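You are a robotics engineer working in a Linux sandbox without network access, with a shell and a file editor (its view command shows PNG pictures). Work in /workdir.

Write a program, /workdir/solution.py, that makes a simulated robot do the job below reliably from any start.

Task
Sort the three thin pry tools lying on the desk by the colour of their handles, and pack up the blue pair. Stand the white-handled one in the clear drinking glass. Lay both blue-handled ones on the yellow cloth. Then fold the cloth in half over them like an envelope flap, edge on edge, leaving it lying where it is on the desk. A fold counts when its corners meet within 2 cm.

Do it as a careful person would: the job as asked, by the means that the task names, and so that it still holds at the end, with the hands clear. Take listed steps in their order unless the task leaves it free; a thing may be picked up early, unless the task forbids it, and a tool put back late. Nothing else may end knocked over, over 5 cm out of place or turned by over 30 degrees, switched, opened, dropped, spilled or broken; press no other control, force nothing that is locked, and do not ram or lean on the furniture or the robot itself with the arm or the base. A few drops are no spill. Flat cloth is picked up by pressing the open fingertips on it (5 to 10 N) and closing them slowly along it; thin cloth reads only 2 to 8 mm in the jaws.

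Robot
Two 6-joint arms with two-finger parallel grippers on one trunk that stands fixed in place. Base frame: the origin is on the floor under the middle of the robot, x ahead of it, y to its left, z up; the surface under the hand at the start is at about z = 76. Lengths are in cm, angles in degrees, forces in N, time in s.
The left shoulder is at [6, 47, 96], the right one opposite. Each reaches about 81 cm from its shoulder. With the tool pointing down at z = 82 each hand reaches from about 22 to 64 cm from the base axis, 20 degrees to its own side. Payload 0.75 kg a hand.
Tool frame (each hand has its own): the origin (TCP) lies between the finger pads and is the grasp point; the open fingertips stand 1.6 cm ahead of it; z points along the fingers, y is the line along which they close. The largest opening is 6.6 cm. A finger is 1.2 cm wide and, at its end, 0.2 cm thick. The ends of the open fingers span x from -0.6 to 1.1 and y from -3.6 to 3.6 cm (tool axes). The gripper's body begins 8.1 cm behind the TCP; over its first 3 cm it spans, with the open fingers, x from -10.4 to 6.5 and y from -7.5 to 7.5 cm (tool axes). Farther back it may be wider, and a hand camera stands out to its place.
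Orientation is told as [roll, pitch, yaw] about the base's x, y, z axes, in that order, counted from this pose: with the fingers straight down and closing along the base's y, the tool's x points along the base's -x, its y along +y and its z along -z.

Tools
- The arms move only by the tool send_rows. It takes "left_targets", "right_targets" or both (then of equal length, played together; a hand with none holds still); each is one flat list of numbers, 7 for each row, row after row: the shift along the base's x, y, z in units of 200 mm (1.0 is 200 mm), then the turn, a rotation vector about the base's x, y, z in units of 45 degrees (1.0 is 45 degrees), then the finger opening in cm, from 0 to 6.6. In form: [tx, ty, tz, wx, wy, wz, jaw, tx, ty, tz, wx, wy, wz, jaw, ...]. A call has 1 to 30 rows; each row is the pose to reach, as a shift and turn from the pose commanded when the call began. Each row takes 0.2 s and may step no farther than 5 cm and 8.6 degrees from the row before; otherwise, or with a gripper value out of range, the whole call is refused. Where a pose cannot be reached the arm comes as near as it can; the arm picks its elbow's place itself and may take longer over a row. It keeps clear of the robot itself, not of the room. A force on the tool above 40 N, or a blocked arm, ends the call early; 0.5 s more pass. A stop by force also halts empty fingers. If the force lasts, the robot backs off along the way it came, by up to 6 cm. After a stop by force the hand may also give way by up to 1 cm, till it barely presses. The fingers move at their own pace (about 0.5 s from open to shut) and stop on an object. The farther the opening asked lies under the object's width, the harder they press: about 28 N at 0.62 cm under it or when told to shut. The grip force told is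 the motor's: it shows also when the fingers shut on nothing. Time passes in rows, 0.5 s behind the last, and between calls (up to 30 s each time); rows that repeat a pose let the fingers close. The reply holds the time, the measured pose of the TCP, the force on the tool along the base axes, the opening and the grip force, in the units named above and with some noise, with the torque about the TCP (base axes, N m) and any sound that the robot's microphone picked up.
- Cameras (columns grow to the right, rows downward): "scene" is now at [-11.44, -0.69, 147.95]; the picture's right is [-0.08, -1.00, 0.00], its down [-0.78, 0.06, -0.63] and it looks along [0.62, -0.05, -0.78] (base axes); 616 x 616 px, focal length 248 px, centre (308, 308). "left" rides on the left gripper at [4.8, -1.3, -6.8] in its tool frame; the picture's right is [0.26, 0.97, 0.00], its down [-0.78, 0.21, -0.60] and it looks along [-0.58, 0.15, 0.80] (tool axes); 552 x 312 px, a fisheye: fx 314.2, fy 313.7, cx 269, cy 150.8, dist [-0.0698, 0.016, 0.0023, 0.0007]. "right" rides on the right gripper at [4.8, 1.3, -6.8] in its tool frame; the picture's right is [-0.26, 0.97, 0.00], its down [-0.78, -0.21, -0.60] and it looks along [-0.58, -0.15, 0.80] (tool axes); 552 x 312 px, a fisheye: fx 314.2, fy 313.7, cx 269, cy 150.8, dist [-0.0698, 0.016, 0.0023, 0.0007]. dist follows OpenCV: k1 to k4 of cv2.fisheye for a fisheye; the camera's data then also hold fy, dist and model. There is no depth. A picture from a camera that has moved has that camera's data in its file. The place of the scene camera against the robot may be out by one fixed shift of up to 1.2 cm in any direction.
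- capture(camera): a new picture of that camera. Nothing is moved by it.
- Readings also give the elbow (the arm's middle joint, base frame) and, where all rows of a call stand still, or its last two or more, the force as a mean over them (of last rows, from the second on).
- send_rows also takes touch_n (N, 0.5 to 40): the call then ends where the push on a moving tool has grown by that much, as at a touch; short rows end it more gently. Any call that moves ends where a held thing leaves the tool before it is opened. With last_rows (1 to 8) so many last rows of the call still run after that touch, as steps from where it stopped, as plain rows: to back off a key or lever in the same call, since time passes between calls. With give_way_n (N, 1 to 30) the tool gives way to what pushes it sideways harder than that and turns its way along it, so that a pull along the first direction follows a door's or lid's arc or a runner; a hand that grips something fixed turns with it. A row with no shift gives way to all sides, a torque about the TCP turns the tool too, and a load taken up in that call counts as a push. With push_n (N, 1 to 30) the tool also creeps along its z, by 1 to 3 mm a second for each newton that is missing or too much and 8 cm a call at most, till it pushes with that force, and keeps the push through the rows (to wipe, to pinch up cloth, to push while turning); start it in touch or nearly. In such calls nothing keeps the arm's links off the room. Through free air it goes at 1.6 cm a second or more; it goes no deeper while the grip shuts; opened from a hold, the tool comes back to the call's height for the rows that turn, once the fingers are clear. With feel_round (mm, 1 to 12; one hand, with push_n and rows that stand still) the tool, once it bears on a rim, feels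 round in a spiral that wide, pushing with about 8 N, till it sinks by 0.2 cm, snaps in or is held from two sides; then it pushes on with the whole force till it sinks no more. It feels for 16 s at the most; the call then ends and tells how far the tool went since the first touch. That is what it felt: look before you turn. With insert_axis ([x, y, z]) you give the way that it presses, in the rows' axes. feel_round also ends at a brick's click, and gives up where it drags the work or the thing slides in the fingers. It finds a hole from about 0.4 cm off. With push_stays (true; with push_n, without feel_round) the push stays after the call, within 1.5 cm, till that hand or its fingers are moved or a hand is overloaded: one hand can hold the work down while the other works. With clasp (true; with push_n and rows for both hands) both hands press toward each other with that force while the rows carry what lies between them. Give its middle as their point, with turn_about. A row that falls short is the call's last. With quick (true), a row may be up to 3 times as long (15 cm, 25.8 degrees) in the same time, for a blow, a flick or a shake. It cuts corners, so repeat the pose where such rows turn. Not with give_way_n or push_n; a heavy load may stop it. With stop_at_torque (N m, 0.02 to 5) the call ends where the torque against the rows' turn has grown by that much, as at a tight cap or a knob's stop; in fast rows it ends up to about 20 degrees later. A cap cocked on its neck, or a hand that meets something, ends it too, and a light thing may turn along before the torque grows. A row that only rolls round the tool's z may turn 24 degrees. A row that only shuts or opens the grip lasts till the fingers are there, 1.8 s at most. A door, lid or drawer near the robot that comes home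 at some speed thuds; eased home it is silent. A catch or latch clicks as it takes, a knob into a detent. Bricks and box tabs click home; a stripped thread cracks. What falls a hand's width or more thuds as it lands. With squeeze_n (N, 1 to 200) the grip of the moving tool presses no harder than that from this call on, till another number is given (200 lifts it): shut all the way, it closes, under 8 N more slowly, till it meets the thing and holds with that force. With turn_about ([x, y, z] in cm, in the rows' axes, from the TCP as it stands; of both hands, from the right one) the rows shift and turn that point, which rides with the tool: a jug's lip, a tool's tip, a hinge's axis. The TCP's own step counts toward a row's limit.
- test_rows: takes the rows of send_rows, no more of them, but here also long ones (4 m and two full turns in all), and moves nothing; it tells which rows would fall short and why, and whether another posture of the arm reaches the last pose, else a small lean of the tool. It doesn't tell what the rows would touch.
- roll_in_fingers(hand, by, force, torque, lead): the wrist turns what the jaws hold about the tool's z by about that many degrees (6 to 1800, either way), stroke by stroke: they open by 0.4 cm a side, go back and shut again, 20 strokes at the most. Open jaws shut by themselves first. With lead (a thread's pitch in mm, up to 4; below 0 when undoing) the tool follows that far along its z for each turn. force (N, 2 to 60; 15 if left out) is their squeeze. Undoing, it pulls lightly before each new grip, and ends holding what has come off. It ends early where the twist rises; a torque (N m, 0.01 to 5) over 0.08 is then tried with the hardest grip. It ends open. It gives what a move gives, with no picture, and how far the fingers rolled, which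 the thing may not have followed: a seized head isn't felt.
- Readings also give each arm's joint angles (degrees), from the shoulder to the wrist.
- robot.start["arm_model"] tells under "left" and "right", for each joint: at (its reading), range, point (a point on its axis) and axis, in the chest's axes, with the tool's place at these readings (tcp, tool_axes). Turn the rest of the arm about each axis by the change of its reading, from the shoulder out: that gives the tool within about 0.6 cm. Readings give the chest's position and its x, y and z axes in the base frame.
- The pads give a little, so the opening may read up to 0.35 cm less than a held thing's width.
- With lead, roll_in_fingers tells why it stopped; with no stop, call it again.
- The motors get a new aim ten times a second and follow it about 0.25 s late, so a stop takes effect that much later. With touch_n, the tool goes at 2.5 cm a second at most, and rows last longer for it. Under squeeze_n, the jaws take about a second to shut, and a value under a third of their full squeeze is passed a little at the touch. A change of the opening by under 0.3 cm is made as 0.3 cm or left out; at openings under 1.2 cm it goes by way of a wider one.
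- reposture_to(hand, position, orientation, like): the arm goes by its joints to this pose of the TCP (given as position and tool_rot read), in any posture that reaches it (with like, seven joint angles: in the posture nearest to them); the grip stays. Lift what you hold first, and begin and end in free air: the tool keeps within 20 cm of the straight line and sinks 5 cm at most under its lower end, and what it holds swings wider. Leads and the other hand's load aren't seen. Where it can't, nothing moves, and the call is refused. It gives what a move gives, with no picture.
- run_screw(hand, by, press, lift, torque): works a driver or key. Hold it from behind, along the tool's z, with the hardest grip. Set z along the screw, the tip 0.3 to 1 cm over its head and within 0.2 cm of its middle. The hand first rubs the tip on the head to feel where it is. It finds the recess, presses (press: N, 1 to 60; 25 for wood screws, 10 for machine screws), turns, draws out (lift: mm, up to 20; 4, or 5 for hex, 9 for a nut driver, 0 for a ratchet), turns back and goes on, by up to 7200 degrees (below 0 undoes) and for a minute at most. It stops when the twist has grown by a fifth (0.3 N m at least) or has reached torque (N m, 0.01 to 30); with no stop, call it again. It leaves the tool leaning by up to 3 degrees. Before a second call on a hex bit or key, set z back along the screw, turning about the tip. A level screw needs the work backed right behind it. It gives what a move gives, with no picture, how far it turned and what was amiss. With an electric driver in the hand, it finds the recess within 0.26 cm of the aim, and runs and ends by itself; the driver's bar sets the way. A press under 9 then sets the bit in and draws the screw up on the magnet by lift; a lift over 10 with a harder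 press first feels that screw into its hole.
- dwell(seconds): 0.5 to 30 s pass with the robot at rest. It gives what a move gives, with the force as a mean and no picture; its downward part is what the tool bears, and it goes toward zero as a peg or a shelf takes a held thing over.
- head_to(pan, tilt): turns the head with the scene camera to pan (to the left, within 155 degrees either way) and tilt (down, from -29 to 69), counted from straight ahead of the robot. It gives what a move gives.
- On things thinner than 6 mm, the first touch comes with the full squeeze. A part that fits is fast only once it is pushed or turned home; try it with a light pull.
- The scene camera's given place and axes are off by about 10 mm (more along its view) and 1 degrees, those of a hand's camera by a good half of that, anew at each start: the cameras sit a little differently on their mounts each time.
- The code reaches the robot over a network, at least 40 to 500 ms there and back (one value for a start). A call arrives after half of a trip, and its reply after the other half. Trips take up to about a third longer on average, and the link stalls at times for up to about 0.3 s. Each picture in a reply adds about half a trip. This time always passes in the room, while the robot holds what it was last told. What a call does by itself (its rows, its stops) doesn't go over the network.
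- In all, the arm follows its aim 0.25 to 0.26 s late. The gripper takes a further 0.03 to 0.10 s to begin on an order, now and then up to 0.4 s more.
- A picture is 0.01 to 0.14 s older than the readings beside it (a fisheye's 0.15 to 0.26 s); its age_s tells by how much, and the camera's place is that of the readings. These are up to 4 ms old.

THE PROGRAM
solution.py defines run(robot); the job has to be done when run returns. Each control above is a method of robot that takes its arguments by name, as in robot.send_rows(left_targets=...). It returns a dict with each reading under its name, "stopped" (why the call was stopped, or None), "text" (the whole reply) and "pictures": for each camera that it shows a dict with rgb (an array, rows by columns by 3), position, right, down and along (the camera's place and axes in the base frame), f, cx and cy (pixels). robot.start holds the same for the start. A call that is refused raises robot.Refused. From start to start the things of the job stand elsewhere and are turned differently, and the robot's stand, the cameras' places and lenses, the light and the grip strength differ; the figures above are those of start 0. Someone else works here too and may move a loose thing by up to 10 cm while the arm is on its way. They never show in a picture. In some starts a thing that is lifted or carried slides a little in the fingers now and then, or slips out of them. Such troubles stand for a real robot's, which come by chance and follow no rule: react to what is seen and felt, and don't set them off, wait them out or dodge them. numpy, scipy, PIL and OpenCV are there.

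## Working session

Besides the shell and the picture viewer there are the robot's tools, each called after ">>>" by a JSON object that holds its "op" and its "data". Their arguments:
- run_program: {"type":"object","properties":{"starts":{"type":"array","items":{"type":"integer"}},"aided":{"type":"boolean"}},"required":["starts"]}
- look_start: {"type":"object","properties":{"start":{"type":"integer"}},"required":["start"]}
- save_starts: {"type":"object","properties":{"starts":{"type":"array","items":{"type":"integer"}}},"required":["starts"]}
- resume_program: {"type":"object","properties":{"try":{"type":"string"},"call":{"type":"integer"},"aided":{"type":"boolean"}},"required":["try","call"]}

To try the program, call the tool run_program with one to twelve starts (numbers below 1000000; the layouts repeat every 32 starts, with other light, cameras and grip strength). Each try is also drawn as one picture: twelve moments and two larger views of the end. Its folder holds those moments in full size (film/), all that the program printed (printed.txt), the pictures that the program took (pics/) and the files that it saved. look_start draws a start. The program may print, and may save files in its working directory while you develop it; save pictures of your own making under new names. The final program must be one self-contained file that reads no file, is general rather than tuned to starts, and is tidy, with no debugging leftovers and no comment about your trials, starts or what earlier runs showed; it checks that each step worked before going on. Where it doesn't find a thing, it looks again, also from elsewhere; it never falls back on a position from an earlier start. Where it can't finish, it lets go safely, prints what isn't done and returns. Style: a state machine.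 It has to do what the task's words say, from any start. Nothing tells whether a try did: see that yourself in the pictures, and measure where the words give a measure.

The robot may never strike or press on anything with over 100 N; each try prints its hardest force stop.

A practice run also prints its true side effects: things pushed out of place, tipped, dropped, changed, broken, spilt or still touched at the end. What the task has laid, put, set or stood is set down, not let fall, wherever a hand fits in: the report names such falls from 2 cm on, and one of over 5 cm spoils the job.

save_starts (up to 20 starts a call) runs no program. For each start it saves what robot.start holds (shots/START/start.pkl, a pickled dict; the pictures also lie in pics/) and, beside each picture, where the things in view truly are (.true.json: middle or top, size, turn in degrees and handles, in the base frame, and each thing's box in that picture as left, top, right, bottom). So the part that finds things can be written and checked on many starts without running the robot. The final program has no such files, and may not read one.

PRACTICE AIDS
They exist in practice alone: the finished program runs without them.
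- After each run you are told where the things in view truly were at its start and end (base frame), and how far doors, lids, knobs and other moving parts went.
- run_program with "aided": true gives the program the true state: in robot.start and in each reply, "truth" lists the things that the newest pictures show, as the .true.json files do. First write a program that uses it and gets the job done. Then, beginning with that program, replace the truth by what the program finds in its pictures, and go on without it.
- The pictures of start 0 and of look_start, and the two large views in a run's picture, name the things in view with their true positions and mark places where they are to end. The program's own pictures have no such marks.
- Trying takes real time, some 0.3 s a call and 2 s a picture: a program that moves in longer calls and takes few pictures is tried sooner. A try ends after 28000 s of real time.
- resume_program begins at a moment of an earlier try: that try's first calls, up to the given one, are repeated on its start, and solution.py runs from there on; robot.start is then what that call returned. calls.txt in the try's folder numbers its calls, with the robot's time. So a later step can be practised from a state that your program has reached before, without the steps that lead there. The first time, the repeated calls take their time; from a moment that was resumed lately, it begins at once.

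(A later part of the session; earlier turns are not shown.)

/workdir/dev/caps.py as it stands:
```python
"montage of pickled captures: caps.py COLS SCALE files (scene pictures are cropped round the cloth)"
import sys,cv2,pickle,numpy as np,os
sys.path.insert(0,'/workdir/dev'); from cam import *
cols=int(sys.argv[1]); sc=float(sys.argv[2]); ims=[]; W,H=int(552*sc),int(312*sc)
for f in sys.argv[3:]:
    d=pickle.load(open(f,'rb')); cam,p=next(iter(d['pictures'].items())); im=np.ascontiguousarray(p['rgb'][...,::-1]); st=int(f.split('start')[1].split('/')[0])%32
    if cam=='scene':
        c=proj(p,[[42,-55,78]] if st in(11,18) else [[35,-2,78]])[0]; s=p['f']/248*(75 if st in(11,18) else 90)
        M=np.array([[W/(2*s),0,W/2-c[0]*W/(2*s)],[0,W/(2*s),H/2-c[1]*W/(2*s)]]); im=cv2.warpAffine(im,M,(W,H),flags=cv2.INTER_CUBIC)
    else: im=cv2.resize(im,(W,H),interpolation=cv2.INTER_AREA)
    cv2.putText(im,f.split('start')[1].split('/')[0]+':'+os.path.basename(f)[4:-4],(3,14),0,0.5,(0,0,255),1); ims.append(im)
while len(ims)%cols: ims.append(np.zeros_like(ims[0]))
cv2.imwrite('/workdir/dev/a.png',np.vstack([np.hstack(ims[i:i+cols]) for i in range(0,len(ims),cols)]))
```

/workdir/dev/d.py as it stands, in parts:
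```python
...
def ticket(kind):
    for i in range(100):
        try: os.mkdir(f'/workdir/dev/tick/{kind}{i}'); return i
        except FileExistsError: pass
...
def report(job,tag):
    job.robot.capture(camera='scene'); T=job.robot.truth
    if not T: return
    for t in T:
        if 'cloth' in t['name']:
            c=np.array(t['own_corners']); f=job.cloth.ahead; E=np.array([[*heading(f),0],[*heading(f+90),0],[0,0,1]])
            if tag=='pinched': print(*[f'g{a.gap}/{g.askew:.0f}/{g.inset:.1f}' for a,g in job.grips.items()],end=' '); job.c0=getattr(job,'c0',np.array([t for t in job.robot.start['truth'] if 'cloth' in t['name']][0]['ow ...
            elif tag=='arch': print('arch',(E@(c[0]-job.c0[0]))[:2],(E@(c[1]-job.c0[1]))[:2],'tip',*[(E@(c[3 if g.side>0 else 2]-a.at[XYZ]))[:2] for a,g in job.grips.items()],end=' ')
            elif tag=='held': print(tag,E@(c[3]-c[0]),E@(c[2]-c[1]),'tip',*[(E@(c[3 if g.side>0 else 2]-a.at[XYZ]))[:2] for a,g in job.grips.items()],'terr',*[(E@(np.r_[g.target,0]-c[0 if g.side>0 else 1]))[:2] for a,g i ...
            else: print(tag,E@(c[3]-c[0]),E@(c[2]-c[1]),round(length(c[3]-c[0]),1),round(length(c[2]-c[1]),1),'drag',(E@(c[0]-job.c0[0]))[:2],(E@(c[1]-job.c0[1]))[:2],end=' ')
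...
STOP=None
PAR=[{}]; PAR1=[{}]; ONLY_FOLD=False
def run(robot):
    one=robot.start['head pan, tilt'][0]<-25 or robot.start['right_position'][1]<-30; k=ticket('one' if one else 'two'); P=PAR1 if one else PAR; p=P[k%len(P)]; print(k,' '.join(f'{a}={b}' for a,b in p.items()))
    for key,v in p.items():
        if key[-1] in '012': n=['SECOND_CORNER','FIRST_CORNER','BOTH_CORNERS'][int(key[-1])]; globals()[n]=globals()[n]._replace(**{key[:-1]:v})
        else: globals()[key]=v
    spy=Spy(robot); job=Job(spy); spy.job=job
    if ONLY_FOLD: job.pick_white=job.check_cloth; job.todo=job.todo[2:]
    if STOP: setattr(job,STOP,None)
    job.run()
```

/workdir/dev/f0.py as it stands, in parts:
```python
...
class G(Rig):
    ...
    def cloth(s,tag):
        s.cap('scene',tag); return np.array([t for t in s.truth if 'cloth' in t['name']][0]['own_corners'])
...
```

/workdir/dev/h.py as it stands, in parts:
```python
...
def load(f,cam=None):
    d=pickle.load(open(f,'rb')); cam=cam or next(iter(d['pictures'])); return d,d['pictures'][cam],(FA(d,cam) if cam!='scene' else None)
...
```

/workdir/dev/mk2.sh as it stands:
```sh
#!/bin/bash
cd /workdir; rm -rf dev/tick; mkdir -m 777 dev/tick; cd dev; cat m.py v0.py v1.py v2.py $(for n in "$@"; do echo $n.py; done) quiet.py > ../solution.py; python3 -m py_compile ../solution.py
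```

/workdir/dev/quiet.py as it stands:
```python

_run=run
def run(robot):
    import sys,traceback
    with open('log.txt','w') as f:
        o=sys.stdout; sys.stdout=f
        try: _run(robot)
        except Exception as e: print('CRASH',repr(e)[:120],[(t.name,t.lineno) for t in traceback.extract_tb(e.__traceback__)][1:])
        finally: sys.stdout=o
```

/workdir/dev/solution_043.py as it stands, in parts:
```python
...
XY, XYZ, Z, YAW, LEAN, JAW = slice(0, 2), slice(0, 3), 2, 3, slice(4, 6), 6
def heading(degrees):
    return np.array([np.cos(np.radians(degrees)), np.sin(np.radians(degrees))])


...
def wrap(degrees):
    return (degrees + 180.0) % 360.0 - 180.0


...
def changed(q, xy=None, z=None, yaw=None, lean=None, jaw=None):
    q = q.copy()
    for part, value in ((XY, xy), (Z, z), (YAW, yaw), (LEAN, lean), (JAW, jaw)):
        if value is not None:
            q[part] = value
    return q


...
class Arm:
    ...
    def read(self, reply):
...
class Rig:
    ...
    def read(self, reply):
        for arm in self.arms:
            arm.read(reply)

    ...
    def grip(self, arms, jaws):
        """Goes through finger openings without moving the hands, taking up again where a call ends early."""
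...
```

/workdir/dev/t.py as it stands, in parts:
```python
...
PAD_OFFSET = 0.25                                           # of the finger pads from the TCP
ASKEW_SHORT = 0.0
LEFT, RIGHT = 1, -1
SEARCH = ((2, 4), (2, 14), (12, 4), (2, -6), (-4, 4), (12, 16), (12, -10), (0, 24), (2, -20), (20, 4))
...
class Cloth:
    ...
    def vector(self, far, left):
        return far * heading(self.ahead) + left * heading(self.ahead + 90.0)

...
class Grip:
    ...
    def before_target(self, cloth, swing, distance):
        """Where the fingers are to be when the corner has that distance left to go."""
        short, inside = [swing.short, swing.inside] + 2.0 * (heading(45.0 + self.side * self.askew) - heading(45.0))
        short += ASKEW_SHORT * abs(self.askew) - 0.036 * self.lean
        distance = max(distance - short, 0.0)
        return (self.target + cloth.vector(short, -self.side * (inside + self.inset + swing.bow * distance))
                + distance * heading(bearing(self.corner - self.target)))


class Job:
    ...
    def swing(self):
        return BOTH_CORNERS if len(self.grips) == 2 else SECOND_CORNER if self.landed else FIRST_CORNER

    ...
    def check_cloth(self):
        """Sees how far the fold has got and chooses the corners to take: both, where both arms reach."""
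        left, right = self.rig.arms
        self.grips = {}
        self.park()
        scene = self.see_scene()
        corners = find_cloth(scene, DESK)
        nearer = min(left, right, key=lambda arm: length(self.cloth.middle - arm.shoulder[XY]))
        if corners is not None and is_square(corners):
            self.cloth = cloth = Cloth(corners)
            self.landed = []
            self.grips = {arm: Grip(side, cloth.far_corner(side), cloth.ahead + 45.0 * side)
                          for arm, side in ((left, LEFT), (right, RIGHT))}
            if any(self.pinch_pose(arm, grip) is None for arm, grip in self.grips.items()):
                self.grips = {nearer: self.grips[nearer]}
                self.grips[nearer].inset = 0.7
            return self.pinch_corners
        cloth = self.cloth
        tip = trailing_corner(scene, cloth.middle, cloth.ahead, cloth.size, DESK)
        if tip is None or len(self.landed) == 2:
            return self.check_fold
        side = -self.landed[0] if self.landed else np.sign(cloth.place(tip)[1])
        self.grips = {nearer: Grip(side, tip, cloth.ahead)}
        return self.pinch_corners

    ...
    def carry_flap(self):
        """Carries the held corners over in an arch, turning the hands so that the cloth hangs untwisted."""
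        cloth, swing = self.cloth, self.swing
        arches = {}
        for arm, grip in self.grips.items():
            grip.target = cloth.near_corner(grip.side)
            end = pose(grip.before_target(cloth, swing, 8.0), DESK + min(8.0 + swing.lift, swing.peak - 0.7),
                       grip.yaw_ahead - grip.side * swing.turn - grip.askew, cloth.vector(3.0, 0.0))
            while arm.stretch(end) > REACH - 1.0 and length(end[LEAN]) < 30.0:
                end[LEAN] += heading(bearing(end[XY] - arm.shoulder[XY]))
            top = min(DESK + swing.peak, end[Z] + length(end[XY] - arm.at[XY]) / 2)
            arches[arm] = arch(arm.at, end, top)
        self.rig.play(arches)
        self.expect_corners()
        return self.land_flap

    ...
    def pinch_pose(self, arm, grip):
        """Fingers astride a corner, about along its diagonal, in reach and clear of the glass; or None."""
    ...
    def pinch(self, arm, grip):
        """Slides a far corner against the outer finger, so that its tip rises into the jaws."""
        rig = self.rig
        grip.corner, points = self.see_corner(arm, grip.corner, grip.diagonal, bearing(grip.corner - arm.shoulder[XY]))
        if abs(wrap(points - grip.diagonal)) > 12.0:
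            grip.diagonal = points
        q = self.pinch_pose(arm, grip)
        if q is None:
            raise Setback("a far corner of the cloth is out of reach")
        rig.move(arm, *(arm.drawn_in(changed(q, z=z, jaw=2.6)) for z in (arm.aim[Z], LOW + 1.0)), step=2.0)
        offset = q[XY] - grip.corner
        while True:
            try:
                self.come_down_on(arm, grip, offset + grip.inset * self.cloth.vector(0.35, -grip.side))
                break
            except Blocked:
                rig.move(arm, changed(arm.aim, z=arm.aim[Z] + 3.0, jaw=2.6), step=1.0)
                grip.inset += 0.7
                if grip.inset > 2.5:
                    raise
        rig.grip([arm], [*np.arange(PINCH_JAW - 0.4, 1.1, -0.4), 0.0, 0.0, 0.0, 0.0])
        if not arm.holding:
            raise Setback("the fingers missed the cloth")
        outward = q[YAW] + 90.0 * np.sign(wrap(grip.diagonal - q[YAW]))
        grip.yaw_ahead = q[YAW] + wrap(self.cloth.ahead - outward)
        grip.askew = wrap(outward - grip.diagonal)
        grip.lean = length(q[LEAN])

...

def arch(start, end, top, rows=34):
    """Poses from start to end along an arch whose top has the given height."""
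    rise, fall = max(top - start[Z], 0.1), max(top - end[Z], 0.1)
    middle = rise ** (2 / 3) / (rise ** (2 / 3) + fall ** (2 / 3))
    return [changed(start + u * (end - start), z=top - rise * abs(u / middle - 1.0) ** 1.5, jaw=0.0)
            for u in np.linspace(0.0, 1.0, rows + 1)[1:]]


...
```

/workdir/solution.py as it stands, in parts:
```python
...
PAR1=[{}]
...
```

View /workdir/dev/a.png

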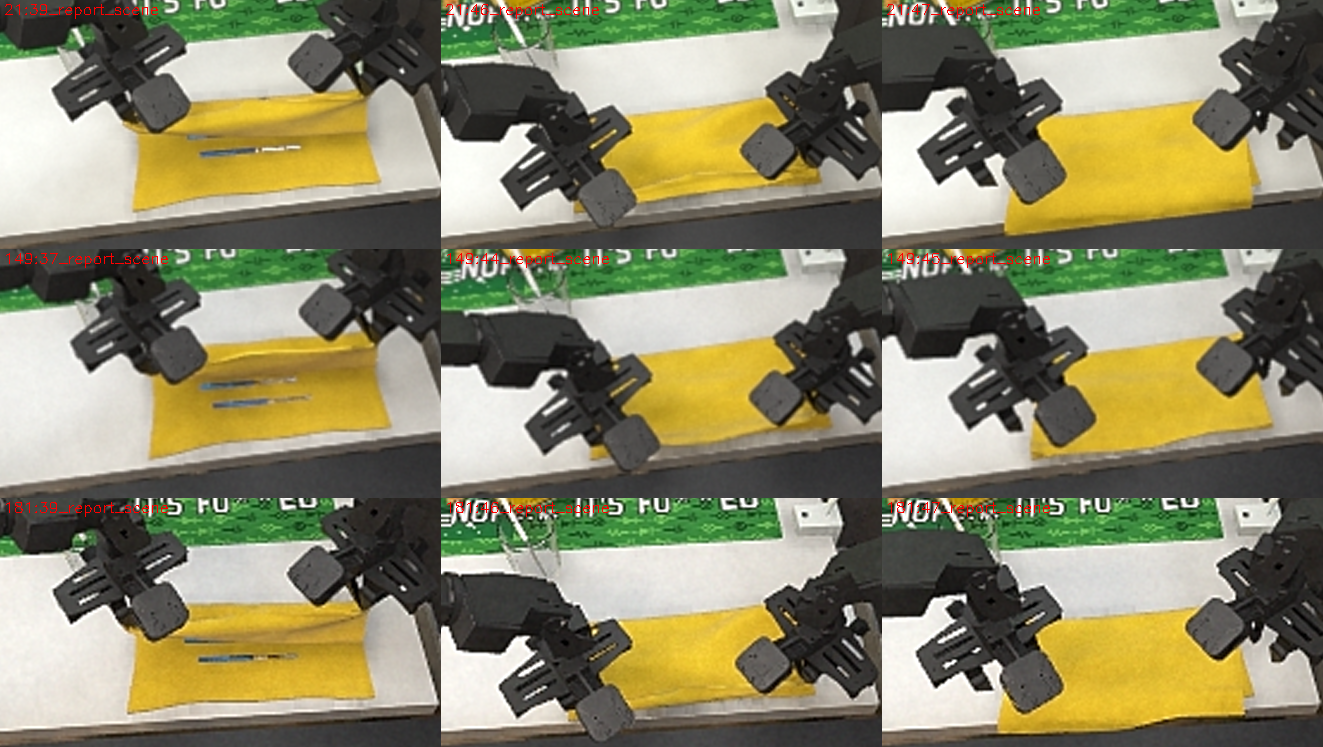

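```bash
cd /workdir; cat > dev/c17.py <<'E'
import sys,glob,pickle,numpy as np,os
for d in sorted(glob.glob(f'/workdir/runs/{sys.argv[1]}_*')):
    last=None; out=[]
    for f in sorted(glob.glob(d+'/cap_*.pkl')):
        T=pickle.load(open(f,'rb')).get('truth') or []
        for t in T:
            if 'glass' in t['name']:
                k=[k for k in t if isinstance(t[k],list) and len(t[k])==3][0]; p=np.array(t[k][:2])
                if last is None or np.linalg.norm(p-last)>0.15: out.append(f'{os.path.basename(f)[4:-4]}{p} (prev {pf if last is not None else ""})'); last=p
                pf=os.path.basename(f)[4:-4]
    print(d[-8:],*out[1:])
E
python3 dev/c17.py 044; python3 dev/c17.py 041; grep -n "GLASS_" dev/v1.py | head -3; python3 dev/caps.py 3 0.8 $(for s in 21 53 117; do ls runs/044_start$s/cap_*comedownon_left.pkl | tail -1;  ls runs/044_start$s/cap_*press_left.pkl runs/044_start$s/cap_*pinched_left.pkl; done)
```

```text
start117 15_seeglass_left[48.8 15. ] (prev 14_seeglass_left) 40_report_scene[48.6 15.1] (prev 39_report_scene)
start149
start181
_start21 39_report_scene[48.6 15.4] (prev 38_report_scene)
_start53 42_report_scene[48.7 15.5] (prev 41_report_scene)
_start85
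start107
_start11
start114
start146
start178
_start18
_start43
_start50
_start75
_start82
6:GLASS_RADIUS, GLASS_HEIGHT, GLASS_FLOOR = 3.85, 9.2, 1.2
137:    plan = Plan(view, centre, half + GLASS_RADIUS + 0.5, desk + GLASS_HEIGHT, 0.1)
142:    margin = plan.cells(GLASS_RADIUS + 0.5)
```

View /workdir/dev/a.png

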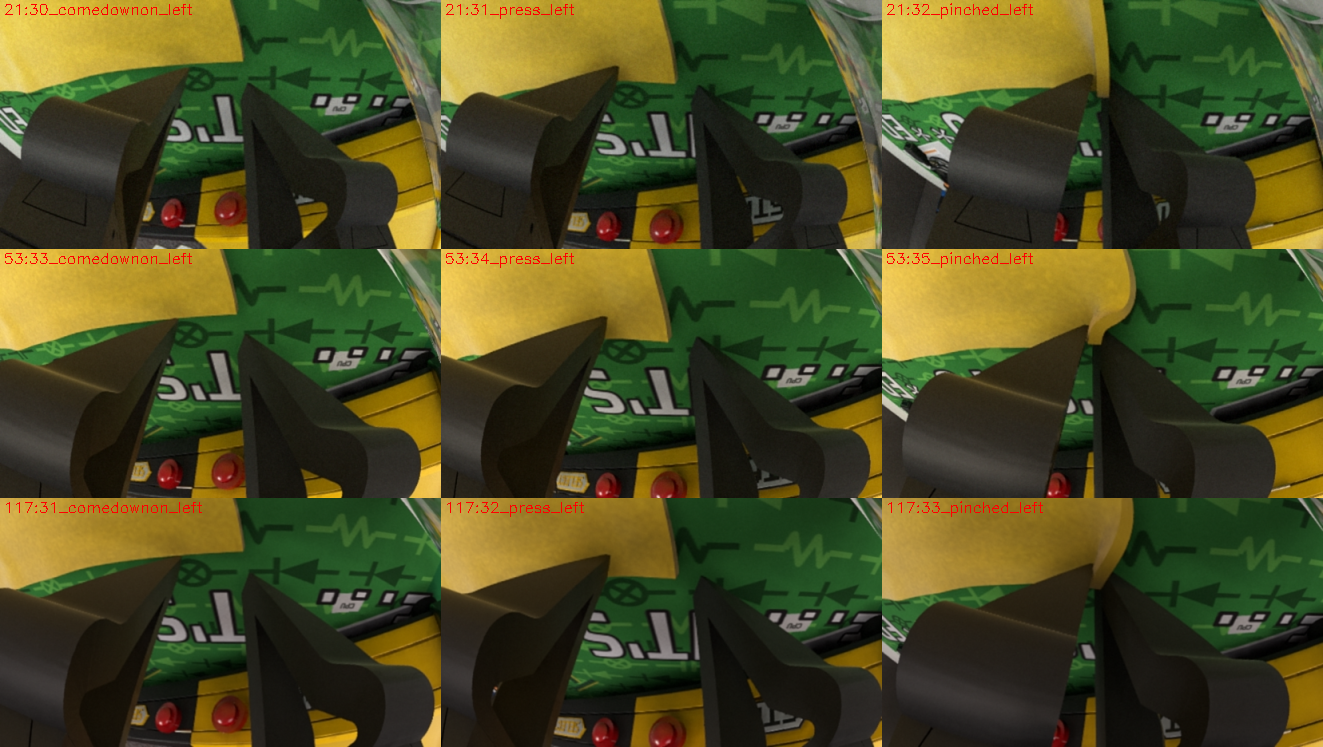

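```bash
cd /workdir
python3 - <<'E'
t=open('dev/t.py').read()
t=t.replace("ASKEW_SHORT = 0.0\n","ASKEW_SHORT, TILT, COMP, ONE = 0.0, 0.0, 1.0, False\n")
t=t.replace("2.0 * (heading(45.0 + self.side * self.askew) - heading(45.0))","2.0 * (heading(45.0 + COMP * self.side * self.askew) - heading(45.0))")
t=t.replace("""grip.side * swing.turn - grip.askew, cloth.vector(3.0, 0.0))
""","""grip.side * swing.turn - COMP * grip.askew, cloth.vector(3.0, 0.0))
            end[LEAN] += TILT * grip.side * grip.askew * heading(end[YAW])
""")
t=t.replace("arches[arm] = arch(arm.at, end, top)","arches[arm] = arch(arm.at, end, top, 0.2 if abs(grip.askew) > 1.0 else 0.0)")
t=t.replace('''def arch(start, end, top, rows=34):
    """Poses from start to end along an arch whose top has the given height."""''','''def arch(start, end, top, unturned, rows=34):
    """Poses from start to end along an arch of that height; over the first share of it the hand does not turn."""''')
t=t.replace('''    return [changed(start + u * (end - start), z=top - rise * abs(u / middle - 1.0) ** 1.5, jaw=0.0)
            for u in np.linspace(0.0, 1.0, rows + 1)[1:]]''','''    return [changed(start + max(u - unturned, 0.0) / (1.0 - unturned) * (end - start),
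                    xy=start[XY] + u * (end - start)[XY], z=top - rise * abs(u / middle - 1.0) ** 1.5, jaw=0.0)
            for u in np.linspace(0.0, 1.0, rows + 1)[1:]]''')
t=t.replace("        if abs(wrap(points - grip.diagonal)) > 12.0:","        if len(self.grips) == 1 and abs(wrap(points - grip.diagonal)) > 12.0:")
t=t.replace("            if any(self.pinch_pose(arm, grip) is None","            if ONE: nearer = right\n            if ONE or any(self.pinch_pose(arm, grip) is None")
open('dev/t.py','w').write(t)
s=open('dev/d.py').read()
s=s.replace("k=ticket('one' if one else 'two'); P=PAR1 if one else PAR;","ask=any('glass' in t['name'] and '49.1, 15.3' in str(t) for t in robot.start.get('truth') or []); k=ticket('one' if one else 'ask' if ask else 'two'); P=PAR1 if one else PARA if ask else PAR;")
s=s.replace("PAR=[{}]; PAR1","PARA=[{}]; PAR=[{}]; PAR1")
s=s.replace("""            elif tag=='arch': print('arch',(E@(c[0]-job.c0[0]))[:2],(E@(c[1]-job.c0[1]))[:2],'tip',*[(E@(c[3 if g.side>0 else 2]-a.at[XYZ]))[:2] for a,g in job.grips.items()],end=' ')""","""            elif tag=='arch': print('arch',np.array([(E@(c[k]-job.c0[k]))[0] for k in (0,1)]),end=' ')""")
s=s.replace("""'terr',*[(E@(np.r_[g.target,0]-c[0 if g.side>0 else 1]))[:2] for a,g in job.grips.items()],end=' ')""","""end=' ')""")
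open('dev/d.py','w').write(s)
E
cat > dev/p.py <<'E'
ONLY_FOLD=False
PARA=[dict(TILT=1.0,COMP=0),dict(TILT=1.4,COMP=0),dict(TILT=0.6,COMP=0.5),dict(TILT=0,COMP=0),dict(ONE=True)]
E
bash dev/mk2.sh t d p
```

```text
(no output)
```

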